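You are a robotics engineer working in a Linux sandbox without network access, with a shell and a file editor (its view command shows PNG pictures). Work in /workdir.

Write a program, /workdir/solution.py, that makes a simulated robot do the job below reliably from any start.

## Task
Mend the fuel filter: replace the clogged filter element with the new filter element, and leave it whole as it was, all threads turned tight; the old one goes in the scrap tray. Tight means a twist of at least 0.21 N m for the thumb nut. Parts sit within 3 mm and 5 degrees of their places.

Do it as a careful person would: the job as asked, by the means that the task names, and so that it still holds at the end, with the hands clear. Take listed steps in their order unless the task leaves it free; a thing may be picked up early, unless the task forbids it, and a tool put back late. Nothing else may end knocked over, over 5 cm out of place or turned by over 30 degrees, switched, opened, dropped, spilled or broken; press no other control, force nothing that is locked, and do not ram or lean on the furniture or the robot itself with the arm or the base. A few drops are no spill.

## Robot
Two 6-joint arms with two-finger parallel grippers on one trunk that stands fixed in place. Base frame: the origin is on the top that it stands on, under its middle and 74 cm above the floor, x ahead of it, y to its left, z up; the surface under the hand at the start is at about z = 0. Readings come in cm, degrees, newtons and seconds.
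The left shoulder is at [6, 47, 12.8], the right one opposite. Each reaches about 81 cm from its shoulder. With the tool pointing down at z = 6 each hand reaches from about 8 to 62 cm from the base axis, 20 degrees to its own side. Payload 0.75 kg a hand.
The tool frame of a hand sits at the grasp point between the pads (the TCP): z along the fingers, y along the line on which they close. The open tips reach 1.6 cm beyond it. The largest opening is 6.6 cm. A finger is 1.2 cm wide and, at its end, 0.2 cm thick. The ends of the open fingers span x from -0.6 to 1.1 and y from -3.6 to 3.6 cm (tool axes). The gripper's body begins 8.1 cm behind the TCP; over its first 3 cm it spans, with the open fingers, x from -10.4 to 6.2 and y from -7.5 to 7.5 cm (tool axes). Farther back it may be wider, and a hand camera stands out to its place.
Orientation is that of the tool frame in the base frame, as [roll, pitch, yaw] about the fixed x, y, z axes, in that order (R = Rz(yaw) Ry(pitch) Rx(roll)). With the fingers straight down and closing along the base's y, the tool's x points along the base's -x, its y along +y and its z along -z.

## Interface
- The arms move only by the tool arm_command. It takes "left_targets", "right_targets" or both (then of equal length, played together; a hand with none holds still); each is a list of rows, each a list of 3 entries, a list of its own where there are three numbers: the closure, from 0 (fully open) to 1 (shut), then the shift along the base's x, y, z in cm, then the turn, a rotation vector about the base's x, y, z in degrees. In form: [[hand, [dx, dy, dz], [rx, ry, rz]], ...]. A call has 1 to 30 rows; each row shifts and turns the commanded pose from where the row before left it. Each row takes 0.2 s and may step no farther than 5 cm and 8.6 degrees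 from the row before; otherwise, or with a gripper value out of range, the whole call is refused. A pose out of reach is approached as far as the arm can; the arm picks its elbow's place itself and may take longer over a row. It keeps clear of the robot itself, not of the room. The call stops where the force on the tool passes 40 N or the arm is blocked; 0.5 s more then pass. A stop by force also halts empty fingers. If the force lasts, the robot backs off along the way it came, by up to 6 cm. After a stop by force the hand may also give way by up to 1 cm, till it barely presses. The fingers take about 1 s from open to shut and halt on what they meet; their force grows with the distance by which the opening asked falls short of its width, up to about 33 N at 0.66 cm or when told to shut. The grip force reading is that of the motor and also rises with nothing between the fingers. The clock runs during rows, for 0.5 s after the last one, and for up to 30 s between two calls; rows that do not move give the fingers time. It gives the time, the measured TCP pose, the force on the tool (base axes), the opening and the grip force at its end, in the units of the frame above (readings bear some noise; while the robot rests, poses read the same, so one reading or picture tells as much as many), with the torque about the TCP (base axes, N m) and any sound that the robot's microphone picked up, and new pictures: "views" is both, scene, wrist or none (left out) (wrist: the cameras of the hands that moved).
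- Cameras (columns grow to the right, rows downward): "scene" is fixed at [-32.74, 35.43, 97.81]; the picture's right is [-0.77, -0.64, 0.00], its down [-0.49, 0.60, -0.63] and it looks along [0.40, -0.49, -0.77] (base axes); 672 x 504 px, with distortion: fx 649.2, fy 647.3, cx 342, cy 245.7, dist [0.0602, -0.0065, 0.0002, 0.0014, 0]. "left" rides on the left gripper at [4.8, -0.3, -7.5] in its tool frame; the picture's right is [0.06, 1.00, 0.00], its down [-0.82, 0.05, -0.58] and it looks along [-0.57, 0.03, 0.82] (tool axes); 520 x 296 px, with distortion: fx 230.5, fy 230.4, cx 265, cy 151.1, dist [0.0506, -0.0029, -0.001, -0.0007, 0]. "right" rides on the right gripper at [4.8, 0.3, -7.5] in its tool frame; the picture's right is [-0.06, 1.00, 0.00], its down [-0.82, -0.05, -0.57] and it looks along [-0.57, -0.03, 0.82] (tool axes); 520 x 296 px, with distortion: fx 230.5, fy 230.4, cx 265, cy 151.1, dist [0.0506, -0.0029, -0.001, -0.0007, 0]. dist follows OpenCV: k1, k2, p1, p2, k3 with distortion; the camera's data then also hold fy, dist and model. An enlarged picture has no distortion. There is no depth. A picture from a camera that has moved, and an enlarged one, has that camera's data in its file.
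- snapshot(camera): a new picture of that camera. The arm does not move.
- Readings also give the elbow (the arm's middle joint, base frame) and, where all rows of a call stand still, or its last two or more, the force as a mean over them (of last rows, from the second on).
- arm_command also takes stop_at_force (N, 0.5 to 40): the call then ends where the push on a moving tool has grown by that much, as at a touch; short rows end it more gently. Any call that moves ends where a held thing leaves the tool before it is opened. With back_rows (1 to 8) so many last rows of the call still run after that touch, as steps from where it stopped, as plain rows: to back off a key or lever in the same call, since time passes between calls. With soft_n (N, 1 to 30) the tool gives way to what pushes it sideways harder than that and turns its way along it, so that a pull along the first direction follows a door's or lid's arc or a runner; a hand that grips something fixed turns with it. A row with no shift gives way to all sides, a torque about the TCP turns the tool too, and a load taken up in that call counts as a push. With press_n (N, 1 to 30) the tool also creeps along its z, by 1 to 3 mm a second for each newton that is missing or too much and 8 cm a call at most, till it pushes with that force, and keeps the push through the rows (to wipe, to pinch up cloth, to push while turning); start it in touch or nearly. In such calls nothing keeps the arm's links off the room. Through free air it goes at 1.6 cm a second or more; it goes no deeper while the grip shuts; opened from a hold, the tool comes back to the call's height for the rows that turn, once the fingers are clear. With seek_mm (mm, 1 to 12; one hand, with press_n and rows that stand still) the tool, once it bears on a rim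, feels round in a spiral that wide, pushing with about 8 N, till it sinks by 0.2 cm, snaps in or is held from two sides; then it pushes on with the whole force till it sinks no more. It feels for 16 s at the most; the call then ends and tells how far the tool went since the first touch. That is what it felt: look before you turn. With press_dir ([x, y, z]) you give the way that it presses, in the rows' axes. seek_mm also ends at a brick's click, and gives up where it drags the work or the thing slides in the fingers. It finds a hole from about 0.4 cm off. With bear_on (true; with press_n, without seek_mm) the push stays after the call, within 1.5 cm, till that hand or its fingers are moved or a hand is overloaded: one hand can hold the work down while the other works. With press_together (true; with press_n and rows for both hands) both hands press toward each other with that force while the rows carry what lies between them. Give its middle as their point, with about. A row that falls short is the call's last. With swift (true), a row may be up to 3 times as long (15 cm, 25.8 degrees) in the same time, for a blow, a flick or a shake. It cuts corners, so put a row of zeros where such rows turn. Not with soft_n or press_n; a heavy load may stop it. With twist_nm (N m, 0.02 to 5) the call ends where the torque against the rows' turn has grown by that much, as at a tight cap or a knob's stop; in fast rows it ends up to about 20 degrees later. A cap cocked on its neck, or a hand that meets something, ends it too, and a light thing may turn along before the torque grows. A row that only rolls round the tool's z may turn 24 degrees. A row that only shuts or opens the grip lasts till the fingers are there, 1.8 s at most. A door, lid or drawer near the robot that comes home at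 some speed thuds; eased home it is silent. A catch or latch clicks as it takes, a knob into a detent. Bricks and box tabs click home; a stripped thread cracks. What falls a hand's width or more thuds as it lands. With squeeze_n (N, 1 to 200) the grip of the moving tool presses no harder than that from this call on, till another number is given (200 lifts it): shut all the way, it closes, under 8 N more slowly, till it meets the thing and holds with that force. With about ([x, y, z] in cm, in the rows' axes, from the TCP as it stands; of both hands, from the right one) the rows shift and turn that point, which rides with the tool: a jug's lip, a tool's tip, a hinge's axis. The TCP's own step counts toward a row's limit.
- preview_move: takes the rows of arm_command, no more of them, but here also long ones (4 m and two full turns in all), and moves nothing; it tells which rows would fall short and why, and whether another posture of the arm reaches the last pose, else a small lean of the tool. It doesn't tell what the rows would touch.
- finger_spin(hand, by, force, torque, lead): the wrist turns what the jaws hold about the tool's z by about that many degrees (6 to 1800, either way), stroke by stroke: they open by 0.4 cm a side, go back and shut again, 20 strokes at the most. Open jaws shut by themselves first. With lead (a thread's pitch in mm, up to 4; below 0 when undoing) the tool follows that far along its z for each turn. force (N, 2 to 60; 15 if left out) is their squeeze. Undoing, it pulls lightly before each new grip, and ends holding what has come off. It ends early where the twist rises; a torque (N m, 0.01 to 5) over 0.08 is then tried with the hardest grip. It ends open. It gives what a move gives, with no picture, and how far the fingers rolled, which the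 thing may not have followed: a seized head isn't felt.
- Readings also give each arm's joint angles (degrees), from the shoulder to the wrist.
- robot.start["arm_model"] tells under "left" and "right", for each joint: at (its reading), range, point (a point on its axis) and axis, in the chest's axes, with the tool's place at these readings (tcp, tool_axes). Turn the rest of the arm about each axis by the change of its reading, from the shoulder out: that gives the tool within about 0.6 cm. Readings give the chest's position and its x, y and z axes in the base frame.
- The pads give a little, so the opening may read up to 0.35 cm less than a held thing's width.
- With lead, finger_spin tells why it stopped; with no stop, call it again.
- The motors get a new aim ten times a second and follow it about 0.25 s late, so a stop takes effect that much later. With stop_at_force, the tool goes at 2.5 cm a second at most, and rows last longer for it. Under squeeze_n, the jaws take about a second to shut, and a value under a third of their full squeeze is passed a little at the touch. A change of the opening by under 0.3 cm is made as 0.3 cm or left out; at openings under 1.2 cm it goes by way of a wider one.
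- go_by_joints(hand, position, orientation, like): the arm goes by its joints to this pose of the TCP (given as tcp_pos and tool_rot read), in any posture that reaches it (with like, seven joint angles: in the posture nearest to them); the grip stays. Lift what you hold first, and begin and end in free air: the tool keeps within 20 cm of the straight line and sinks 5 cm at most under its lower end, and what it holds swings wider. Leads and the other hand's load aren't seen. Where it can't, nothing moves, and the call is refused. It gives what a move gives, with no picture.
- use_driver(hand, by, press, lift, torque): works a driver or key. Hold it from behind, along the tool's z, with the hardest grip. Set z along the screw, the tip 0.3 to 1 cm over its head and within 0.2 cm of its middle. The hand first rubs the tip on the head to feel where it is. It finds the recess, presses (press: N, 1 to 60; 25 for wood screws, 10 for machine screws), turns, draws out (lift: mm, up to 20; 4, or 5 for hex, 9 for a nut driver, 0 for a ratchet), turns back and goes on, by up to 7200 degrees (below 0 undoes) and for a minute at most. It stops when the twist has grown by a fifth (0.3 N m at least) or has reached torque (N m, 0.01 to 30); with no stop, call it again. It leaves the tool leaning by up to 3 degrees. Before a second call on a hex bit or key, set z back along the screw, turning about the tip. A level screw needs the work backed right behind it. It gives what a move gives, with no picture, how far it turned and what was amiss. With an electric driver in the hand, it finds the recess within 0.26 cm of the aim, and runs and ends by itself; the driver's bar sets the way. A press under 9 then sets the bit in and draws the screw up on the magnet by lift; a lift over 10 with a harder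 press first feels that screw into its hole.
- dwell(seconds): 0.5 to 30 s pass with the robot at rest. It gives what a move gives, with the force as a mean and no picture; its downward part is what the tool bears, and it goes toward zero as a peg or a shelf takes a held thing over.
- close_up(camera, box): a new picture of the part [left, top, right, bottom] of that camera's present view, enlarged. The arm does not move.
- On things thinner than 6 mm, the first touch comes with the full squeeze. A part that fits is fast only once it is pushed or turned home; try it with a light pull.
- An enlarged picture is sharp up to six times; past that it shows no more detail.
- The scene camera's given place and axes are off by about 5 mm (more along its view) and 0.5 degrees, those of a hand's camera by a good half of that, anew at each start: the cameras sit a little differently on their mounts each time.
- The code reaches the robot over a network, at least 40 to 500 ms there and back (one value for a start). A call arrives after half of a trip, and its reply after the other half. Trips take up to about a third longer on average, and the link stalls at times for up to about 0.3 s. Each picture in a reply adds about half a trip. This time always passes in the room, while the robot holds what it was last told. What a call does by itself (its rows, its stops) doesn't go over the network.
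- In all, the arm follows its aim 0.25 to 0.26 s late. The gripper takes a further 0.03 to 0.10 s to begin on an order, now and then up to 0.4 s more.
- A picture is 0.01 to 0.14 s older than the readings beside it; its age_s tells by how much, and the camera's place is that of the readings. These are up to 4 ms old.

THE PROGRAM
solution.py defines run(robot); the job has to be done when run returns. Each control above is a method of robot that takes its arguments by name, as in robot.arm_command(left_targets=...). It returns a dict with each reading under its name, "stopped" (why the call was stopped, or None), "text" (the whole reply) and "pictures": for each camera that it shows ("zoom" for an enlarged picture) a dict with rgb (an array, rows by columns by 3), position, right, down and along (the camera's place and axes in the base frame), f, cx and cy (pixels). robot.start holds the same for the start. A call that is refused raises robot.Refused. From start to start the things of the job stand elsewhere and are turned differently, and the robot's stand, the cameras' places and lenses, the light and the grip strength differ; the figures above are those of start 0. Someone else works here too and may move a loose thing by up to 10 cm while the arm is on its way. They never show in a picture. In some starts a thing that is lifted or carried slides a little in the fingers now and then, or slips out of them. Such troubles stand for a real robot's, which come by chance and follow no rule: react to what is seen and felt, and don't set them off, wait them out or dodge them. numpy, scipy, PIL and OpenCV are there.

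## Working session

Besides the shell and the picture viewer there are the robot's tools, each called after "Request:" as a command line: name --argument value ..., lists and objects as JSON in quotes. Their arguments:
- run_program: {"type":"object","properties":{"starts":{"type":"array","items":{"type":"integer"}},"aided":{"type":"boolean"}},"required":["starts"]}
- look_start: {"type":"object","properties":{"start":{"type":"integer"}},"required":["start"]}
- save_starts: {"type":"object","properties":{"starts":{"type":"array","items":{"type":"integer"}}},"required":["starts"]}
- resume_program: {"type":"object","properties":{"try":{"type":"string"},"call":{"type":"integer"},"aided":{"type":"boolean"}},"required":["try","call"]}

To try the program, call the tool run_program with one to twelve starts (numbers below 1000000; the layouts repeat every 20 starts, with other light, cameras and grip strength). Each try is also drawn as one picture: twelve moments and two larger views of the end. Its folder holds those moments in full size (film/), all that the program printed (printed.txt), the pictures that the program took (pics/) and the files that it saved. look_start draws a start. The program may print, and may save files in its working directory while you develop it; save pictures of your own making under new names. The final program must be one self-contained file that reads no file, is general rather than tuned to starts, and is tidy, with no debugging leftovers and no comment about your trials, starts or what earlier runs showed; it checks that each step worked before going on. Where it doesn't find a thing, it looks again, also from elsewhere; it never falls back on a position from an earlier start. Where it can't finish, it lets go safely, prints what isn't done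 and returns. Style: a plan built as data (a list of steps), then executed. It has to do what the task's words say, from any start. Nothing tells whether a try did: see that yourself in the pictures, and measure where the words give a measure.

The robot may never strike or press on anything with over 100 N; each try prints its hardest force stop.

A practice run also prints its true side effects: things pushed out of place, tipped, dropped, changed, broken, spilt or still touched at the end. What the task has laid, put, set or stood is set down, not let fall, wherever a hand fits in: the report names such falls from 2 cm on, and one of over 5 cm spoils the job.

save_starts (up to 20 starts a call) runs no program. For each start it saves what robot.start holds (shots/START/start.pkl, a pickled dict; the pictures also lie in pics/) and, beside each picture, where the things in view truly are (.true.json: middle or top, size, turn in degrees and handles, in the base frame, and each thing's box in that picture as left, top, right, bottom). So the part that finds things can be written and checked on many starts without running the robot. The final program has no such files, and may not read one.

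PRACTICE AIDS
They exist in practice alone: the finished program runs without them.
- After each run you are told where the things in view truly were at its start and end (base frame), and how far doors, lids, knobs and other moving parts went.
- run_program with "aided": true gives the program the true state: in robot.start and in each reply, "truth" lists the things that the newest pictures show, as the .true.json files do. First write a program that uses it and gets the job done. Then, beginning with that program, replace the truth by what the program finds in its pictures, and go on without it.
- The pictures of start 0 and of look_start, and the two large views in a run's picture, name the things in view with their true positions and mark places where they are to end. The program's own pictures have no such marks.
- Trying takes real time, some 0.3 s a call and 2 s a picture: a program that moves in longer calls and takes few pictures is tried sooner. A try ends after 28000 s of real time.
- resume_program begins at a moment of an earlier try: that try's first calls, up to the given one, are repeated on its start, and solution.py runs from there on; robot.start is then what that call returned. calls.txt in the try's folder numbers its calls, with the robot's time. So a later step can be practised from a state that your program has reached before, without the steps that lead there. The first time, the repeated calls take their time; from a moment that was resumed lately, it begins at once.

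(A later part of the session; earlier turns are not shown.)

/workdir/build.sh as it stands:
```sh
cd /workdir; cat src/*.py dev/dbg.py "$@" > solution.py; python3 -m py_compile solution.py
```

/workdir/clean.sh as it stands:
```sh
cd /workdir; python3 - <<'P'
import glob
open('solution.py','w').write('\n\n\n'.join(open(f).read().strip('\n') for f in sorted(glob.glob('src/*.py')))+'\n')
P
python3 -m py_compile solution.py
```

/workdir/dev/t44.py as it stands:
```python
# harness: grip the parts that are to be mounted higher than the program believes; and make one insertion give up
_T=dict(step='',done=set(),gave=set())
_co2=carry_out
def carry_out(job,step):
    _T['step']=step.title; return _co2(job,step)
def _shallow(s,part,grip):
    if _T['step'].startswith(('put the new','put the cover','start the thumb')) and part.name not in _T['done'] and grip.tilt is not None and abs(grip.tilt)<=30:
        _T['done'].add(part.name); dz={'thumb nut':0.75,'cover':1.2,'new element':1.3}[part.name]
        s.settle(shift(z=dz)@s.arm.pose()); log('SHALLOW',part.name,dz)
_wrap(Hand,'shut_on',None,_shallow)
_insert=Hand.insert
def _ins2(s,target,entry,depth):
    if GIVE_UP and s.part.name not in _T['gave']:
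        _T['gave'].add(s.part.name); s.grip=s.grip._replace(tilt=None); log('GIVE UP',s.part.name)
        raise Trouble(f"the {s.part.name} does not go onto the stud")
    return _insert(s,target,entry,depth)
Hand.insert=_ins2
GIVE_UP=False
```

```bash
cd /workdir && awk '/#369\]/,/#412\]/' runs/077_start3205/log.txt | cut -c1-220; echo; awk '/#371\]/,/#400\]/' runs/077_start3217/log.txt | cut -c1-220
```

```text
[572s #369]   hold thumb nut [0.95, 0.66, 0.95, 0.94, 0.74, 0.94] d [ 0.1   0.01  0.88 -0.02  2.02 -0.  ] [ 16.38 -15.39  15.37] lean 2 to -144 true [17.2, -15.1, 15.3] tilt 0 yaw 68.0
[576s #374]   settle [ 0.01  0.02 -0.15 -0.29 -0.19 -0.17] F [-0.1 -1.   0.3]
[576s #374]   settle [ 0.01  0.02 -0.15 -0.29 -0.19 -0.17] F [-0.1 -1.   0.3]
[579s #377]   advance -> 0.09 n 3 end [ 0.01 -0.05  0.09] Fz [1, 5, 12] Fxy [-0.6 -3.4]
[585s #378]   roll 290 j6 140 [ 16.27 -15.3   16.36] lean [-1.6 -1.4] F [ 0.2 -4.2 11. ] Mz 0.05 w 3.1
[587s #379] STOPPED arm_command stopped in row 5 (right hand): the held thing left the tool; the commanded pose is now the measured one
[589s #380]  released thumb nut 3 [ 16.47 -15.21  15.07] lean 2 to -16
[589s #380] PRINT start the thumb nut on its thread: the thumb nut slipped out of the fingers
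[593s #381]   travel right [  7.3  -13.98  31.5 ] tilt 0 j6 93 err [-0.09 -0.06 -0.21 -0.23 -0.56  0.24]
[593s #382]    TRUTH moved thumb nut [ 17.2 -15.1  15.3] -> [ 17.  -15.   14.2] tilt 0
[598s #383]   travel right [ 13.47 -23.77  31.5 ] tilt 0 j6 -3 err [-0.16 -0.11 -0.19  0.2  -0.03  0.26]
[602s #385]   travel right [ 24.18 -19.4   31.5 ] tilt 0 j6 -99 err [ 0.12  0.04 -0.13 -0.04  0.31  0.23]
[602s #386]    judge [ 16.16 -15.18  13.94] lean 3 to -4 score 0.9 [0.92, 0.83, 0.87]
[602s #386]  inspected thumb nut [ 16.22 -15.2   13.5 ] True [ 16.16 -15.18  13.94] lean 3 to -4 true [17.0, -15.0, 14.2] tilt 0 yaw 140.0
[608s #388]   travel right [ 16.22 -15.2   19.6 ] tilt 0 j6 -3 err [ 0.03 -0.04 -0.25 -0.04 -0.31  0.22]
[614s #392]   settle [-0.03 -0.04  0.02  0.03  0.12  0.2 ] F [1.3 1.9 0.4]
[621s #399]   advance -> None n 7 end [ 0.01 -0.05 -0.06] Fz [2, 2, 1, 2, 0, 2, 1] Fxy [0.8 0.3]
[621s #399]   settle [ 0.01 -0.05 -0.06  0.19 -0.    0.14] F [0.8 0.3 0.6]
[625s #402]   settle [-0.04  0.06  0.2  -0.03 -0.05 -0.42] F [ 0.   1.2 -0.4]
[627s #403]  closed thumb nut 3.08 32.7
[629s #404]   roll -30 j6 115 [ 16.14 -15.15  15.89] lean [-0.13  0.03] F [-1.6  1.2  0.6] Mz -0.08 w 3.08
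[632s #405]   roll -260 j6 -144 [ 16.33 -15.17  15.99] lean [0.06 0.25] F [-0.2  0.8  0.9] Mz -0.01 w 3.07
[634s #406]   comes off True 16.93
[635s #407]  next move thumb nut right grip tilt 0 w 3.1 to [ 16.22 -15.2   14.8 ] lean 0 to 0 goal cpu 0.3
[637s #408]   travel right [ 16.22 -15.2   17.85] tilt 0 j6 -148 err [ 0.03  0.09 -0.1  -0.45  0.25  0.34]
[640s #410]   hold thumb nut [0.98, 0.93, 0.97, 0.8, 0.81, 0.73] d [-0.18 -0.    0.34  0.05  1.16 -0.  ] [ 16.14 -15.42  15.94] lean 1 to 150 true [16.9, -15.2, 15.9] tilt 1 yaw 74.0
[645s #415]   settle [-0.06 -0.13  0.06 -0.05  0.11 -0.16] F [ 1.3  3.1 -0.6]
[650s #420]   settle [-0.1   0.04  0.06 -0.07 -0.01  0.21] F [-0.7 -1.7 -1.9]
[653s #424]   advance -> -0.04 n 4 end [ 0.09 -0.01 -0.04] Fz [0, 3, 5, 13] Fxy [ 1.1 -3.4]
[659s #425]   roll 290 j6 140 [ 16.17 -15.01  15.74] lean [-1.17 -0.55] F [ 0.3 -3.   6. ] Mz 0.05 w 3.04
[662s #427]   comes off False 15.96
[662s #427] ===== turn the thumb nut tight
[667s #430]   settle [-0.02  0.   -0.04  0.17 -0.15  0.14] F [0.9 2.1 0.2]
[669s #431]  closed thumb nut 3.11 33.2
[672s #432]   roll 290 j6 146 [ 16.21 -15.29  15.42] lean [ 0.06 -0.21] F [0.5 0.5 0. ] Mz 0.07 w 3.11
[677s #434]   settle [-0.01  0.03  0.   -0.02 -0.37  0.  ] F [ 0.5  2.6 -0.1]
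[678s #435]  closed thumb nut 3.04 32.6
[681s #436]   roll 290 j6 144 [ 16.22 -15.19  15.38] lean [ 0.1  -0.05] F [2.3 1.8 0. ] Mz 0.02 w 3.04
[686s #438]   settle [-0.06  0.01  0.11 -0.16 -0.28  0.  ] F [ 0.8  1.6 -0.4]
[687s #439]  closed thumb nut 3.08 33.5
[691s #440]   roll 290 j6 144 [ 16.25 -15.27  15.3 ] lean [-0.05 -0.29] F [1.9 1.1 0.1] Mz 0.06 w 3.08
[695s #442]   settle [-0.06 -0.    0.18 -0.18 -0.35  0.  ] F [ 0.5  0.4 -0.3]
[696s #443]  closed thumb nut 3.11 33.6
[700s #444]   roll 290 j6 145 [ 16.21 -15.23  15.37] lean [-0.04 -0.17] F [ 1.6  1.5 -0.2] Mz 0.06 w 3.1
[707s #449]   settle [-0.02 -0.02 -0.16 -0.04  0.18  0.  ] F [ 1.9  1.9 -0.1]
[709s #450]  closed thumb nut 3.02 33.5
[712s #451]   roll 290 j6 144 [ 16.25 -15.28  14.92] lean [-0.71 -0.  ] F [ 0.   3.5 -0.3] Mz 0.05 w 3.02
[719s #456]   settle [ 0.    0.03  0.05  0.1  -0.11  0.13] F [0.4 1.9 0.6]
[720s #457]  closed thumb nut 3.11 33.1
[722s #458]   roll 8 j6 -136 [ 16.23 -15.26  15.07] lean [0.18 0.03] F [1.5 0.9 2.1] Mz 0.07 w 3.11
[724s #459]   roll 8 j6 -127 [ 16.22 -15.26  15.07] lean [0.16 0.04] F [ 2.9  3.8 -0.5] Mz 0.04 w 3.11
[725s #460]   roll 8 j6 -119 [ 16.22 -15.25  15.06] lean [0.25 0.02] F [ 1.1 -0.1 -0.3] Mz 0.08 w 3.11
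[726s #461]   roll 8 j6 -112 [ 16.22 -15.25  15.06] lean [0.21 0.11] F [1.3 2.7 3.2] Mz 0.1 w 3.11
[728s #462]   roll 8 j6 -103 [ 16.22 -15.25  15.05] lean [0.32 0.07] F [1.5 1.5 0.6] Mz 0.07 w 3.11
[729s #463]   roll 8 j6 -96 [ 16.22 -15.25  15.06] lean [0.37 0.06] F [3.1 2.1 0.7] Mz 0.08 w 3.11
[731s #464]   roll 8 j6 -87 [ 16.22 -15.26  15.05] lean [0.31 0.06] F [0.8 2.  0.4] Mz 0.05 w 3.11
[732s #465]   roll 8 j6 -79 [ 16.22 -15.25  15.05] lean [0.37 0.01] F [2.1 2.1 0.4] Mz 0.06 w 3.11
[734s #466]   roll 8 j6 -71 [ 16.22 -15.25  15.05] lean [ 0.34 -0.02] F [ 0.6  0.2 -0.6] Mz 0.08 w 3.11
[735s #467]   roll 8 j6 -63 [ 16.22 -15.25  15.05] lean [ 0.38 -0.04] F [1.8 1.4 0.7] Mz 0.0 w 3.11
[737s #468]   roll 8 j6 -55 [ 16.21 -15.25  15.04] lean [ 0.4  -0.04] F [1.8 1.5 0. ] Mz 0.05 w 3.11
[738s #469]   roll 8 j6 -48 [ 16.22 -15.25  15.04] lean [ 0.41 -0.06] F [ 1.5  1.5 -0.2] Mz 0.04 w 3.11
[740s #470]   roll 8 j6 -39 [ 16.21 -15.25  15.04] lean [ 0.36 -0.14] F [ 2.3  3.7 -0.1] Mz 0.07 w 3.11
[741s #471]   roll 8 j6 -31 [ 16.22 -15.25  15.03] lean [ 0.34 -0.33] F [ 1.8  0.6 -0.1] Mz 0.09 w 3.11
[743s #472]   roll 8 j6 -23 [ 16.22 -15.24  15.04] lean [ 0.3  -0.29] F [2.3 0.9 0.3] Mz 0.05 w 3.11
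[744s #473]   roll 8 j6 -15 [ 16.22 -15.24  15.03] lean [ 0.28 -0.32] F [2.8 1.6 0.2] Mz 0.06 w 3.11
[746s #474]   roll 8 j6 -7 [ 16.22 -15.24  15.03] lean [ 0.23 -0.32] F [3.1 2.7 0.8] Mz 0.12 w 3.11
[747s #475]   roll 8 j6 1 [ 16.22 -15.24  15.03] lean [ 0.24 -0.31] F [2.3 2.9 0.4] Mz 0.08 w 3.11
[749s #476]   roll 8 j6 9 [ 16.22 -15.24  15.03] lean [ 0.21 -0.31] F [3.  3.9 0.3] Mz 0.09 w 3.11
[750s #477]   roll 8 j6 16 [ 16.23 -15.24  15.03] lean [ 0.22 -0.31] F [ 2.9  3.6 -0.5] Mz 0.09 w 3.11
[752s #478]   roll 8 j6 24 [ 16.23 -15.25  15.03] lean [ 0.12 -0.36] F [ 1.3  0.6 -0.1] Mz 0.08 w 3.11
[753s #479]   roll 8 j6 32 [ 16.23 -15.25  15.03] lean [ 0.07 -0.35] F [2.9 2.4 0.4] Mz 0.09 w 3.11
[754s #480]   roll 8 j6 40 [ 16.25 -15.24  15.03] lean [ 0.07 -0.33] F [ 1.3  0.4 -0.2] Mz 0.06 w 3.11
[756s #481]   roll 8 j6 48 [ 16.24 -15.24  15.03] lean [-0.05 -0.31] F [ 2.1  1.4 -0.2] Mz 0.08 w 3.11
[758s #482]   roll 8 j6 56 [ 16.24 -15.24  15.04] lean [-0.09 -0.29] F [1.3 1.4 0.1] Mz 0.06 w 3.11
[759s #483]   roll 8 j6 64 [ 16.24 -15.24  15.04] lean [-0.13 -0.28] F [ 3.6  2.4 -0.4] Mz 0.07 w 3.11
[760s #484]   roll 8 j6 72 [ 16.25 -15.24  15.04] lean [-0.14 -0.28] F [ 1.7  2.4 -0.4] Mz 0.05 w 3.11
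[762s #485]   roll 8 j6 80 [ 16.25 -15.24  15.04] lean [-0.22 -0.25] F [ 2.1  2.8 -0.1] Mz 0.06 w 3.11
[763s #486]   roll 8 j6 88 [ 16.25 -15.24  15.03] lean [-0.22 -0.26] F [ 2.3  1.5 -0.6] Mz 0.08 w 3.11
[765s #487]   roll 8 j6 96 [ 16.25 -15.24  15.02] lean [-0.27 -0.18] F [ 0.7  2.3 -0.2] Mz 0.09 w 3.11
[766s #488]   roll 8 j6 104 [ 16.25 -15.24  15.02] lean [-0.32 -0.17] F [ 1.7  1.9 -0.5] Mz 0.07 w 3.11
[768s #489]   roll 8 j6 112 [ 16.26 -15.24  15.02] lean [-0.31 -0.11] F [0.7 0.5 2.4] Mz 0.06 w 3.11
[769s #490]   roll 8 j6 120 [ 16.25 -15.24  15.02] lean [-0.32 -0.14] F [1.  1.3 0.8] Mz 0.02 w 3.11
[771s #491]   roll 8 j6 128 [ 16.26 -15.24  15.02] lean [-0.27 -0.09] F [1.  0.5 1.4] Mz 0.05 w 3.11
[772s #492]   roll 8 j6 136 [ 16.26 -15.25  15.01] lean [-0.26 -0.06] F [0.8 1.  0.9] Mz 0.06 w 3.11
[774s #493]   roll 8 j6 144 [ 16.26 -15.24  15.01] lean [-0.3  -0.04] F [ 1.3  1.6 -0.2] Mz 0.04 w 3.11
[775s #494]   roll 8 j6 152 [ 16.26 -15.24  15.01] lean [-0.28 -0.03] F [ 2.5  1.5 -0.5] Mz 0.09 w 3.11
[782s #499]   settle [ 0.04  0.    0.09  0.03 -0.1  -0.18] F [0.3 1.1 1.1]
[784s #500]  closed thumb nut 3.11 32.8
[785s #501]   roll 8 j6 -136 [ 16.26 -15.22  15.03] lean [ 0.37 -0.01] F [0.6 1.5 4.2] Mz 0.08 w 3.11
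[787s #502]   roll 8 j6 -128 [ 16.27 -15.23  15.03] lean [ 0.4  -0.03] F [0.7 1.3 0.3] Mz 0.04 w 3.11
[788s #503]   roll 8 j6 -120 [ 16.26 -15.23  15.03] lean [0.58 0.08] F [1.5 3.  2.4] Mz 0.07 w 3.11
[790s #504]   roll 8 j6 -112 [ 16.27 -15.25  15.02] lean [0.56 0.05] F [ 1.4  3.1 -0.5] Mz 0.07 w 3.11
[791s #505]   roll 8 j6 -104 [ 16.26 -15.26  15.02] lean [0.55 0.01] F [1.3 3.3 0.3] Mz 0.04 w 3.11
[793s #506]   roll 8 j6 -96 [ 16.26 -15.26  15.01] lean [0.57 0.  ] F [ 1.9  2.3 -0.9] Mz 0.03 w 3.11
[794s #507]   roll 8 j6 -88 [ 16.26 -15.26  15.01] lean [ 0.59 -0.01] F [0.  2.4 0.4] Mz 0.09 w 3.11
[796s #508]   roll 8 j6 -80 [ 16.25 -15.27  15.01] lean [ 0.56 -0.03] F [ 2.1  3.5 -1.1] Mz 0.08 w 3.11
[797s #509]   roll 8 j6 -72 [ 16.25 -15.27  15.01] lean [ 0.6  -0.03] F [1.8 2.4 1.1] Mz 0.06 w 3.11
[799s #510]   roll 8 j6 -64 [ 16.25 -15.28  15.  ] lean [ 0.57 -0.09] F [ 1.6  1.4 -0.7] Mz 0.07 w 3.11
[800s #511]   roll 8 j6 -56 [ 16.24 -15.29  15.  ] lean [ 0.55 -0.11] F [0.6 0.8 0.1] Mz 0.09 w 3.11
[802s #512]   roll 8 j6 -48 [ 16.24 -15.29  15.  ] lean [ 0.54 -0.09] F [2.1 0.8 0. ] Mz 0.06 w 3.11
[803s #513]   roll 8 j6 -40 [ 16.23 -15.29  15.01] lean [ 0.54 -0.16] F [1.3 1.3 0.5] Mz 0.05 w 3.11
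[805s #514]   roll 8 j6 -32 [ 16.22 -15.29  14.99] lean [ 0.47 -0.14] F [2.3 2.8 0.5] Mz 0.05 w 3.11
[806s #515]   roll 8 j6 -24 [ 16.22 -15.29  14.99] lean [ 0.48 -0.15] F [2.3 1.8 0.2] Mz 0.05 w 3.11
[808s #516]   roll 8 j6 -16 [ 16.22 -15.29  14.98] lean [ 0.45 -0.18] F [0.2 0.9 0. ] Mz 0.04 w 3.11
[809s #517]   roll 8 j6 -9 [ 16.22 -15.29  14.98] lean [ 0.46 -0.17] F [ 1.1  0.4 -0.3] Mz 0.21 w 3.11
[810s #518]   roll 2 j6 -7 [ 16.22 -15.29  14.98] lean [ 0.44 -0.19] F [ 1.2 -0.2 -0.4] Mz 0.28 w 3.11
[812s #519]   roll 2 j6 -5 [ 16.2  -15.32  14.98] lean [ 0.43 -0.27] F [ 0.4  0.9 -0.2] Mz 0.31 w 3.11
[813s #520]   roll 2 j6 -2 [ 16.17 -15.37  14.99] lean [ 0.35 -0.44] F [-1.2 -1.5  0.6] Mz 0.0 w 3.1
[814s #521]   roll 8 j6 5 [ 16.12 -15.41  14.99] lean [ 0.24 -0.54] F [ 0.  -1.2  1.5] Mz 0.23 w 3.04
[816s #522]   roll 2 j6 7 [ 16.14 -15.38  14.99] lean [ 0.22 -0.48] F [ 0.2 -1.8  0.6] Mz 0.28 w 3.02
[817s #523]   roll 2 j6 9 [ 16.12 -15.42  14.99] lean [ 0.14 -0.59] F [-1.4 -1.8 -1.2] Mz 0.3 w 3.02
[818s #524]   roll 2 j6 11 [ 16.12 -15.4   14.99] lean [ 0.23 -0.62] F [ 0.4 -0.9  0.2] Mz 0.38 w 3.02
[820s #525]   roll 2 j6 13 [ 16.13 -15.38  14.99] lean [ 0.27 -0.53] F [ 0.3 -1.6  0.7] Mz 0.42 w 3.04
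[824s #527]   travel right [ 14.69 -19.96  21.  ] tilt 0 j6 -3 err [-0.2   0.15  0.01 -0.46  0.28  0.19]
[824s #528]    TRUTH moved thumb nut [ 16.9 -15.2  15.9] -> [ 17.  -15.   13.5] tilt 0
[824s #528]   seated thumb nut True [(0.8, [0.0, 0.01, -0.03, 0.05, 0.02, -0.06]), (0.92, [0.01, 0.05, -0.02, -0.55, 0.31, 0.0])] true [17.0, -15.0, 13.5] tilt 0 yaw 74.0
[824s #528] ===== see that the scrap tray is in its place
[828s #529]   travel right [16.52 -4.01 22.  ] tilt 0 j6 -3 err [ 0.07  0.07 -0.13 -0.33 -0.25  0.32]
[828s #530]   matches [(0.71, [18.9, 5.7]), (0.39, [19.2, 0.6]), (0.35, [12.9, 5.7])]
[830s #531]   travel right [16.52 -4.01 22.  ] tilt 0 j6 -3 err [-0.01 -0.05 -0.1  -0.65  0.38  0.24]
[830s #532]   matches [(0.7, [18.9, 6.0]), (0.39, [18.9, 0.6]), (0.34, [13.2, 5.7])]
[830s #532]  tray [18.9  6.   0. ] 90.0 [[20.0, 6.0, 0.4], -90.0]
[830s #532] ===== set down what the hands hold
[830s #532] ===== take the hands away
[840s #535]   travel right [ 28.01 -47.01  32.  ] tilt 0 j6 -2 err [ 0.05  0.21  0.03 -0.24  0.73  0.08]
[840s #535] PRINT Done: the filter is whole and tight with the new element, and the old one is in the scrap tray.

[579s #371]   hold thumb nut [0.83, 0.51, 0.65, 0.82, 0.79, 0.84] d [ 0.05  0.01  0.82  0.05  2.18 -0.  ] [ 26.18 -14.78  15.32] lean 3 to -144 true [27.0, -15.2, 15.2] tilt 1 yaw 56.0
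[581s #373]   settle [-0.04  0.01  0.09 -0.26  0.18  0.06] F [-0.4 -2.5 -1.1]
[581s #373]   settle [-0.04  0.01  0.09 -0.26  0.18  0.06] F [-0.4 -2.5 -1.1]
[584s #376]   advance -> 0.1 n 3 end [ 0.03 -0.04  0.1 ] Fz [-1, 0, 8] Fxy [-1.5 -3.5]
[590s #377]   roll 290 j6 147 [ 26.19 -14.58  16.33] lean [-2.21 -1.09] F [-1.1 -0.2  1.9] Mz 0.05 w 3.12
[591s #378] STOPPED arm_command stopped in row 5 (right hand): the held thing left the tool; the commanded pose is now the measured one
[593s #379]  released thumb nut 3 [ 26.45 -14.65  15.38] lean 3 to -23
[593s #379] PRINT start the thumb nut on its thread: the thumb nut slipped out of the fingers
[598s #380]   travel right [ 17.8 -11.2  31.5] tilt 0 j6 97 err [-0.07 -0.12  0.01 -0.28 -0.36 -0.1 ]
[598s #381]    TRUTH moved thumb nut [ 27.  -15.2  15.2] -> [ 27.  -15.   14.2] tilt 0
[602s #382]   travel right [ 21.41 -22.2   31.5 ] tilt 0 j6 3 err [-0.03 -0.17 -0.23  0.1  -0.39 -0.21]
[606s #384]   travel right [ 32.86 -20.55  31.5 ] tilt 0 j6 -91 err [ 0.12 -0.21 -0.21  0.22 -0.02 -0.17]
[606s #385]    judge [ 26.1  -14.53  14.13] lean 2 to 56 score 0.81 [0.81, 0.82, 0.81]
[606s #385]  inspected thumb nut [ 26.15 -14.55  13.5 ] True [ 26.1  -14.53  14.13] lean 2 to 56 true [27.0, -15.0, 14.2] tilt 0 yaw 138.0
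[612s #387]   travel right [ 26.15 -14.55  19.6 ] tilt 0 j6 3 err [ 0.03 -0.1  -0.26  0.25 -0.48 -0.21]
[621s #394]   settle [ 0.05 -0.12 -0.01 -0.25 -0.11 -0.14] F [-2.2 -2.5 -0.9]
[627s #401]   advance -> None n 7 end [-0.04 -0.01 -0.09] Fz [1, 1, 2, 2, 2, 2, 1] Fxy [0.3 1.4]
[627s #401]   settle [-0.04 -0.01 -0.09  0.02  0.08 -0.07] F [0.3 1.4 1. ]
[633s #405]   settle [-0.09  0.04  0.1   0.69 -0.13  0.22] F [-1.5 -2.5 -1.2]
[634s #406]  closed thumb nut 3.04 33.7
[636s #407]   roll -30 j6 114 [ 26.12 -14.52  15.84] lean [0.04 0.29] F [-2.3 -3.3  0.1] Mz -0.09 w 3.04
[639s #408]   roll -260 j6 -145 [ 26.27 -14.54  15.94] lean [ 0.44 -0.14] F [-1.7 -2.9  1.9] Mz -0.06 w 3.04
[641s #409]   comes off True 16.95
[642s #410]  next move thumb nut right grip tilt 0 w 3.1 to [ 26.15 -14.55  14.8 ] lean 0 to 0 goal cpu 0.3
[644s #411]   travel right [ 26.15 -14.55  17.85] tilt 0 j6 -142 err [-0.04  0.05 -0.34  0.24 -0.09  0.1 ]
[648s #413]   hold thumb nut [0.84, 0.81, 0.86, 0.81, 0.8, 0.69] d [-0.05 -0.    0.16  0.15  1.91 -0.  ] [ 25.97 -14.66  15.79] lean 2 to -159 true [26.8, -15.1, 15.6] tilt 0 yaw 65.0
[653s #418]   settle [-0.15 -0.15 -0.02 -0.17  0.42 -0.08] F [0.7 2.9 0.1]
[657s #423]   settle [ 0.05  0.11  0.01  0.4  -0.28 -0.12] F [ 1.6  2.8 -1.2]
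[660s #426]   advance -> 0.11 n 3 end [ 0.07 -0.01  0.11] Fz [0, 3, 7] Fxy [ 0.9 -1.9]
[666s #427]   roll 290 j6 146 [ 26.17 -14.44  15.67] lean [-2.   -1.49] F [ 1.6 -1.   2.5] Mz 0.05 w 3.04
[668s #429]   comes off False 15.9
[668s #429] ===== turn the thumb nut tight
[675s #433]   settle [ 0.03  0.06  0.1   0.23 -0.15  0.16] F [1.6 2.1 0.8]
[676s #434]  closed thumb nut 3.08 32.7
[679s #435]   roll 290 j6 145 [ 26.12 -14.46  15.6 ] lean [0.09 0.07] F [3.4 3.6 0.1] Mz 0.05 w 3.04
[686s #440]   settle [-0.01 -0.   -0.05 -0.01 -0.2   0.28] F [1.3 1.7 0.4]
[688s #441]  closed thumb nut 3.12 33.9
[692s #442]   roll 290 j6 145 [ 26.16 -14.52  15.44] lean [ 0.04 -0.16] F [ 3.7  2.7 -3.6] Mz 0.09 w 3.12
[698s #445]   settle [-0.05  0.06  0.16  0.39 -0.02 -0.11] F [0.  1.  1.1]
[700s #446]  closed thumb nut 3.04 32.9
[703s #447]   roll 290 j6 145 [ 26.18 -14.63  15.24] lean [-1.14 -0.78] F [-0.2  0.4  3. ] Mz 0.07 w 3.04
[709s #450]   settle [ 0.02  0.08  0.13  0.22 -0.33  0.39] F [2.4 2.3 1.2]
[710s #451]  closed thumb nut 3.08 32.4
[714s #452]   roll 290 j6 145 [ 26.11 -14.49  15.3 ] lean [-0.06 -0.03] F [3.8 3.4 0.2] Mz 0.08 w 3.08
[719s #455]   settle [ 0.03  0.07 -0.02  0.31 -0.05 -0.23] F [0.2 0.4 0.4]
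[721s #456]  closed thumb nut 3.12 33.4
[724s #457]   roll 290 j6 144 [ 26.18 -14.59  14.83] lean [-1.08 -0.84] F [-0.7  0.9  3.7] Mz 0.04 w 3.12
[729s #460]   settle [ 0.05 -0.01 -0.05 -0.15  0.38 -0.05] F [ 1.3  1.4 -0.5]
[731s #461]  closed thumb nut 3.0 33.0
[732s #462]   roll 8 j6 -135 [ 26.21 -14.55  15.16] lean [0.25 0.1 ] F [2.2 2.1 0. ] Mz 0.06 w 3.0
[734s #463]   roll 8 j6 -127 [ 26.21 -14.56  15.16] lean [0.39 0.16] F [3.1 4.  0. ] Mz 0.03 w 3.0
[735s #464]   roll 8 j6 -119 [ 26.21 -14.57  15.16] lean [0.38 0.16] F [3.5 4.  0. ] Mz 0.01 w 3.0
[737s #465]   roll 8 j6 -111 [ 26.21 -14.57  15.16] lean [0.44 0.13] F [2.4 2.6 0.6] Mz 0.06 w 3.0
[738s #466]   roll 8 j6 -103 [ 26.21 -14.59  15.15] lean [0.53 0.06] F [1.8 1.7 0. ] Mz 0.08 w 3.0
[740s #467]   roll 8 j6 -95 [ 26.2  -14.6   15.15] lean [0.55 0.03] F [ 2.5  2.8 -0.1] Mz 0.06 w 3.0
[741s #468]   roll 8 j6 -87 [ 26.2  -14.6   15.14] lean [ 0.6 -0.1] F [ 1.7  1.8 -0.5] Mz 0.05 w 3.0
[743s #469]   roll 8 j6 -79 [ 26.2  -14.61  15.14] lean [ 0.64 -0.12] F [3.2 3.  0.5] Mz 0.06 w 3.0
[744s #470]   roll 8 j6 -71 [ 26.19 -14.61  15.14] lean [ 0.66 -0.2 ] F [2.8 2.4 0.5] Mz 0.09 w 3.0
[746s #471]   roll 8 j6 -63 [ 26.18 -14.61  15.14] lean [ 0.68 -0.23] F [2.2 2.9 0.2] Mz 0.05 w 3.0
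[747s #472]   roll 8 j6 -55 [ 26.15 -14.64  15.16] lean [ 0.67 -0.31] F [ 2.5  2.6 -0.3] Mz 0.09 w 3.0
[748s #473]   roll 8 j6 -47 [ 26.15 -14.64  15.16] lean [ 0.68 -0.32] F [ 3.5  2.8 -0.8] Mz 0.06 w 3.0
[750s #474]   roll 8 j6 -39 [ 26.14 -14.64  15.16] lean [ 0.7  -0.45] F [ 2.   3.  -1.4] Mz 0.06 w 3.0
[751s #475]   roll 8 j6 -31 [ 26.13 -14.64  15.16] lean [ 0.71 -0.47] F [ 3.2  2.5 -1.5] Mz 0.05 w 3.0
[753s #476]   roll 8 j6 -23 [ 26.13 -14.64  15.15] lean [ 0.69 -0.51] F [ 3.7  2.9 -1.6] Mz 0.06 w 3.0
[754s #477]   roll 8 j6 -14 [ 26.12 -14.64  15.15] lean [ 0.7  -0.53] F [ 4.2  1.  -0.5] Mz 0.05 w 3.0
[756s #478]   roll 8 j6 -7 [ 26.11 -14.63  15.15] lean [ 0.7  -0.52] F [ 3.1  2.6 -0.8] Mz 0.07 w 3.0
[757s #479]   roll 8 j6 1 [ 26.09 -14.64  15.17] lean [ 0.58 -0.68] F [ 3.1  1.8 -1.7] Mz 0.05 w 3.0
[759s #480]   roll 8 j6 9 [ 26.08 -14.64  15.17] lean [ 0.54 -0.67] F [ 3.   1.7 -0.3] Mz 0.05 w 3.0
[760s #481]   roll 8 j6 17 [ 26.07 -14.63  15.16] lean [ 0.44 -0.83] F [ 4.   2.4 -1.1] Mz 0.07 w 3.0
[762s #482]   roll 8 j6 25 [ 26.07 -14.62  15.16] lean [ 0.36 -0.83] F [3.2 1.2 0.4] Mz 0.06 w 3.0
[763s #483]   roll 8 j6 33 [ 26.07 -14.61  15.16] lean [ 0.33 -0.8 ] F [ 2.3  0.2 -0.6] Mz 0.07 w 3.0
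[765s #484]   roll 8 j6 41 [ 26.06 -14.61  15.16] lean [ 0.26 -0.77] F [2.2 0.8 0.3] Mz 0.07 w 3.0
[766s #485]   roll 8 j6 48 [ 26.06 -14.6   15.15] lean [ 0.24 -0.76] F [3.4 3.  0.7] Mz 0.09 w 3.0
[768s #486]   roll 8 j6 57 [ 26.06 -14.58  15.15] lean [ 0.16 -0.73] F [ 2.4  3.4 -1.6] Mz 0.05 w 3.0
[769s #487]   roll 8 j6 64 [ 26.07 -14.55  15.13] lean [ 0.15 -0.74] F [ 3.3  2.7 -1.1] Mz 0.07 w 3.0
[770s #488]   roll 8 j6 73 [ 26.07 -14.54  15.14] lean [ 0.08 -0.69] F [3.3 2.9 0.1] Mz 0.06 w 3.0
[772s #489]   roll 8 j6 80 [ 26.08 -14.54  15.13] lean [-0.05 -0.6 ] F [3.9 3.5 0.1] Mz 0.05 w 3.0
[774s #490]   roll 8 j6 88 [ 26.08 -14.53  15.13] lean [-0.05 -0.61] F [3.6 3.2 0.1] Mz 0.06 w 3.0
[775s #491]   roll 8 j6 96 [ 26.09 -14.52  15.13] lean [-0.08 -0.54] F [ 2.4  3.1 -0.4] Mz 0.04 w 3.0
[776s #492]   roll 8 j6 104 [ 26.09 -14.51  15.13] lean [-0.13 -0.47] F [4.6 4.4 0.3] Mz 0.09 w 3.0
[778s #493]   roll 8 j6 112 [ 26.1  -14.51  15.13] lean [-0.13 -0.4 ] F [4.7 4.9 0. ] Mz 0.05 w 3.0
[779s #494]   roll 8 j6 120 [ 26.12 -14.5   15.12] lean [-0.26 -0.31] F [ 3.   3.4 -0.5] Mz 0.1 w 3.0
[781s #495]   roll 8 j6 128 [ 26.12 -14.5   15.12] lean [-0.29 -0.21] F [4.4 4.3 0.2] Mz 0.1 w 3.0
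[782s #496]   roll 8 j6 136 [ 26.15 -14.5   15.12] lean [-0.26 -0.21] F [4.4 3.6 0.1] Mz 0.1 w 3.0
[784s #497]   roll 8 j6 144 [ 26.16 -14.5   15.12] lean [-0.28 -0.17] F [ 4.7  3.8 -1. ] Mz 0.07 w 3.0
[785s #498]   roll 8 j6 152 [ 26.17 -14.49  15.12] lean [-0.28 -0.12] F [ 5.7  4.3 -0.1] Mz 0.08 w 3.0
[791s #501]   settle [-0.04  0.01 -0.13 -0.07  0.12  0.07] F [ 0.1 -0.2 -0.4]
[792s #502]  closed thumb nut 3.04 33.3
[794s #503]   roll 8 j6 -137 [ 26.15 -14.6   14.75] lean [-0.16 -0.22] F [-0.7 -0.2  1.5] Mz 0.07 w 3.04
[795s #504]   roll 8 j6 -129 [ 26.15 -14.59  14.74] lean [-0.16 -0.2 ] F [ 0.4 -0.9 -0.2] Mz 0.05 w 3.04
[797s #505]   roll 8 j6 -121 [ 26.15 -14.6   14.74] lean [-0.18 -0.2 ] F [-0.5  1.4  3.7] Mz 0.06 w 3.04
[798s #506]   roll 8 j6 -113 [ 26.15 -14.6   14.73] lean [-0.11 -0.25] F [0.2 0.3 3.8] Mz 0.05 w 3.04
[800s #507]   roll 8 j6 -105 [ 26.14 -14.59  14.73] lean [ 0.   -0.31] F [-0.8 -1.1  3. ] Mz 0.05 w 3.04
[801s #508]   roll 8 j6 -96 [ 26.15 -14.6   14.73] lean [ 0.05 -0.35] F [-0.3  1.2  1.8] Mz 0.07 w 3.04
[802s #509]   roll 8 j6 -88 [ 26.15 -14.59  14.73] lean [ 0.16 -0.42] F [0.1 1.3 0.8] Mz 0.03 w 3.04
[804s #510]   roll 8 j6 -81 [ 26.15 -14.6   14.72] lean [ 0.17 -0.43] F [1.3 1.3 1.9] Mz 0.06 w 3.04
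[806s #511]   roll 8 j6 -72 [ 26.15 -14.6   14.72] lean [ 0.17 -0.5 ] F [-0.2  2.9  1.1] Mz 0.05 w 3.04
[807s #512]   roll 8 j6 -65 [ 26.15 -14.6   14.72] lean [ 0.18 -0.52] F [0.3 2.1 0.9] Mz 0.03 w 3.04
[808s #513]   roll 8 j6 -56 [ 26.14 -14.6   14.71] lean [ 0.2  -0.58] F [0.5 1.8 1.2] Mz 0.09 w 3.04
[810s #514]   roll 8 j6 -48 [ 26.14 -14.6   14.71] lean [ 0.17 -0.59] F [0.7 1.3 1.7] Mz 0.08 w 3.04
[811s #515]   roll 8 j6 -41 [ 26.14 -14.6   14.7 ] lean [ 0.18 -0.63] F [0.7 1.7 0.1] Mz 0.09 w 3.04
[813s #516]   roll 8 j6 -32 [ 26.17 -14.59  14.69] lean [ 0.26 -0.68] F [0.3 1.6 0.9] Mz 0.06 w 3.04
[814s #517]   roll 8 j6 -25 [ 26.17 -14.6   14.69] lean [ 0.25 -0.75] F [0.7 1.7 1.4] Mz 0.07 w 3.04
[816s #518]   roll 8 j6 -17 [ 26.17 -14.6   14.68] lean [ 0.21 -0.8 ] F [-0.3  0.7  1.1] Mz 0.12 w 3.04
[817s #519]   roll 8 j6 -9 [ 26.15 -14.62  14.69] lean [ 0.1  -1.18] F [-0.2  1.3  1.2] Mz 0.42 w 3.04
[821s #521]   travel right [ 23.52 -18.8   21.  ] tilt 0 j6 4 err [-0.17 -0.11  0.3  -1.27 -0.23 -0.24]
[821s #522]    TRUTH moved thumb nut [ 26.8 -15.1  15.6] -> [ 27.  -15.   13.5] tilt 0
[821s #522]   seated thumb nut True [(0.83, [0.0, 0.01, -0.02, 0.09, -0.02, -0.04]), (0.91, [0.02, 0.04, 0.02, -0.57, 0.88, 0.0])] true [27.0, -15.0, 13.5] tilt 0 yaw 59.0
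[821s #522] ===== see that the scrap tray is in its place
[825s #523]   travel right [25.38 -2.86 22.  ] tilt 0 j6 3 err [-0.16  0.17  0.13 -1.11 -0.59  0.22]
[825s #524]   matches [(0.68, [29.4, 6.3]), (0.36, [29.1, 0.6]), (0.3, [22.5, 13.8])]
[828s #525]   travel right [25.38 -2.86 22.  ] tilt 0 j6 3 err [ 0.03  0.02  0.08 -1.22 -0.42  0.18]
[828s #526]   matches [(0.67, [29.4, 6.3]), (0.36, [29.1, 0.6]), (0.31, [22.5, 13.8])]
[828s #526]  tray [29.4  6.3  0. ] 90.0 [[30.0, 6.0, 0.4], -90.0]
[828s #526] ===== set down what the hands hold
[828s #526] ===== take the hands away
[837s #529]   travel right [ 28.01 -47.01  32.  ] tilt 0 j6 3 err [-0.11  0.04  0.09 -0.92  1.02  0.5 ]
[837s #529] PRINT Done: the filter is whole and tight with the new element, and the old one is in the scrap tray.
```

```bash
cd /workdir && printf 'GIVE_UP=True\n_T["done"].update(("thumb nut","cover","new element"))\n' > dev/t45.py && ./build.sh dev/t44.py dev/t45.py
```

```text
(no output)
```

Request:
run_program --starts '[3202,3208,3214,3219]' --aided true

```text
start 3202: the program ran to its end; ended at 1281 s after 725 calls; force stops 0; side effects: none; picture: runs/078_start3202/film.png
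truly, at the start (base frame, cm): new filter element middle [30.6, -14.7, 4.1], turned -28.0 degrees; filter cover middle [27.0, 5.0, 9.7], turned -90.0 degrees; thumb nut middle [27.0, 5.0, 13.5], turned -90.0 degrees; scrap top [30.0, 26.0, 0.4], turned -90.0 degrees; scrap tray middle [30.0, 26.0, 1.8], turned -90.0 degrees; leaflet middle [54.0, 9.1, 13.3], turned -86.0 degrees; valve pack middle [29.4, 41.0, 1.1], turned 180.0 degrees; ball bearing middle [3.4, 9.0, 0.7], turned -97.0 degrees; duct tape middle [59.0, -50.0, 2.4], turned -30.0 degrees
truly, at the end (base frame, cm): filter cover middle [27.0, 5.1, 9.7], turned -94.0 degrees; thumb nut middle [27.0, 5.0, 13.5], turned 61.0 degrees; clogged filter element middle [30.4, 27.3, 4.5], turned -65.0 degrees; scrap top [30.0, 26.0, 0.4], turned -90.0 degrees; valve pack middle [29.4, 41.0, 1.1], turned 180.0 degrees; scrap tray middle [30.0, 26.0, 1.8], turned -90.0 degrees; duct tape middle [59.0, -50.0, 2.4], turned -30.0 degrees
set the cover aside: the cover slipped out of the fingers
put the new element in: the new element slipped out of the fingers
put the new element in: the new element is not where it was
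put the new element in: the new element does not go onto the stud
put the cover on: the cover does not go onto the stud
start the thumb nut on its thread: the thumb nut does not go onto the stud
Done: the filter is whole and tight with the new element, and the old one is in the scrap tray.

start 3208: the program ran to its end; ended at 1196 s after 641 calls; force stops 0; side effects: none; picture: runs/078_start3208/film.png
truly, at the start (base frame, cm): new filter element middle [21.5, -24.3, 4.1], turned 32.0 degrees; filter cover middle [12.0, -10.0, 9.7], turned -90.0 degrees; thumb nut middle [12.0, -10.0, 13.5], turned -90.0 degrees; scrap top [15.0, 11.0, 0.4], turned -90.0 degrees; leaflet middle [40.4, -16.1, 13.3], turned -90.0 degrees; duct tape middle [44.0, -65.0, 2.4], turned -30.0 degrees; valve pack middle [14.4, 26.0, 1.1], turned 180.0 degrees
truly, at the end (base frame, cm): filter cover middle [12.0, -10.0, 9.7], turned -9.0 degrees; thumb nut middle [12.0, -10.0, 13.5], turned 56.0 degrees; clogged filter element middle [15.0, 9.4, 4.5], turned -90.0 degrees; duct tape middle [44.0, -65.0, 2.4], turned -30.0 degrees; valve pack middle [14.4, 26.0, 1.1], turned 180.0 degrees; leaflet middle [40.4, -16.1, 13.3], turned -90.0 degrees
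put the new element in: the new element does not go onto the stud
put the cover on: the cover is not where it was
put the cover on: the cover does not go onto the stud
start the thumb nut on its thread: the thumb nut does not go onto the stud
Done: the filter is whole and tight with the new element, and the old one is in the scrap tray.

start 3214: the program ran to its end; ended at 1084 s after 651 calls; force stops 0; side effects: none; picture: runs/078_start3214/film.png
truly, at the start (base frame, cm): new filter element middle [6.1, -21.2, 4.1], turned 93.0 degrees; filter cover middle [12.0, -10.0, 9.7], turned -90.0 degrees; thumb nut middle [12.0, -10.0, 13.5], turned -90.0 degrees; scrap top [15.0, 11.0, 0.4], turned -90.0 degrees; leaflet middle [41.7, -3.5, 13.3], turned -99.0 degrees; valve pack middle [14.4, 26.0, 1.1], turned 180.0 degrees
truly, at the end (base frame, cm): filter cover middle [12.1, -10.0, 9.7], turned -85.0 degrees; thumb nut middle [12.0, -10.0, 13.5], turned 54.0 degrees; clogged filter element middle [14.7, 9.3, 4.5], turned -88.0 degrees; scrap top [15.0, 11.0, 0.4], turned -90.0 degrees; duct tape middle [44.0, -65.0, 2.4], turned -30.0 degrees; valve pack middle [14.4, 26.0, 1.1], turned 180.0 degrees
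put the new element in: the new element does not go onto the stud
put the cover on: the cover does not go onto the stud
start the thumb nut on its thread: the thumb nut does not go onto the stud
Done: the filter is whole and tight with the new element, and the old one is in the scrap tray.

start 3219: the program ran to its end; ended at 1137 s after 711 calls; force stops 0; side effects: none; picture: runs/078_start3219/film.png
truly, at the start (base frame, cm): new filter element middle [11.2, 18.9, 4.1], turned -102.0 degrees; filter cover middle [13.0, 5.0, 9.7], turned 90.0 degrees; thumb nut middle [13.0, 5.0, 13.5], turned 90.0 degrees; ball bearing middle [36.6, 1.0, 0.7], turned 83.0 degrees; scrap tray middle [10.0, -16.0, 1.8], turned 90.0 degrees; valve pack middle [10.6, -31.0, 1.1], turned 0.0 degrees
truly, at the end (base frame, cm): new filter element middle [13.0, 5.0, 5.9], turned -97.0 degrees; filter cover middle [13.0, 5.0, 9.7], turned 81.0 degrees; thumb nut middle [13.0, 5.0, 13.5], turned -110.0 degrees; clogged filter element middle [9.8, -17.3, 4.5], turned 121.0 degrees; scrap top [10.0, -15.9, 0.4], turned 90.0 degrees; valve pack middle [10.6, -31.0, 1.1], turned 0.0 degrees
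set the cover aside: the cover slipped out of the fingers
put the new element in: the new element slipped out of the fingers
put the new element in: the new element does not go onto the stud
put the cover on: the cover does not go onto the stud
start the thumb nut on its thread: the thumb nut does not go onto the stud
Done: the filter is whole and tight with the new element, and the old one is in the scrap tray.
```

```bash
cd /workdir && ./clean.sh && cp solution.py dev/clean_079.py && rm -rf dev/src_079 && cp -r src dev/src_079 && diff dev/clean_074.py solution.py; awk 'length>120' solution.py; grep -nE "open\(|pickle|truth|log\(|import " solution.py; df -h /workdir | tail -1
```

```text
1328c1328
<         """Look how the part sits in the fingers."""
---
>         """Look how the part sits in the fingers. It may have slid down, or swung about the pads."""
1330,1333c1330,1335
<         view, pads = self.camera.look_at(apply(tool @ self.hold, part.bulk(1.0))), inv(self.hold) @ shift(z=PINCH)
<         tries = {swung: fit(view, [(part.shape, 0)], tool @ self.hold @ pads @ turn(y=swung) @ inv(pads),
<                             (0.4, 0.1, 0.4, 1.0, 5, 1.0), pads, search=1.0) for swung in (0, -12, 12)}
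<         found = tries[max(tries, key=lambda swung: tries[swung].support - 0.1 * bool(swung))]
---
>         pose, pads = tool @ self.hold, inv(self.hold) @ shift(z=PINCH)
>         view = self.camera.look_at(apply(pose, part.bulk(1.0)))
>         tries = {(slid, swung): fit(view, [(part.shape, 0)], shift(z=-slid) @ pose @ pads @ turn(y=swung) @ inv(pads),
>                                     (0.4, 0.1, 0.4, 1.0, 5, 1.0), pads, search=1.0)
>                  for slid, swung in product((0, 1.2), (0, -12, 12))}
>         found = tries[max(tries, key=lambda moves: tries[moves].support - 0.1 * np.count_nonzero(moves))]
1426a1429
>         self.grip = self.grip._replace(tilt=None)
1847c1850
<                              lambda hand, grip: 0 <= grip.tilt <= 30)
---
>                              lambda hand, grip: grip.tilt in range(31))
5:from collections import namedtuple
6:from itertools import product
8:import cv2
9:import numpy as np
10:from numpy.linalg import inv, norm
11:from scipy.ndimage import maximum_filter1d
12:from scipy.optimize import least_squares
13:from scipy.sparse.csgraph import dijkstra
14:from scipy.spatial.transform import Rotation
/dev/vda        252G   17G   65G  21% /
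```

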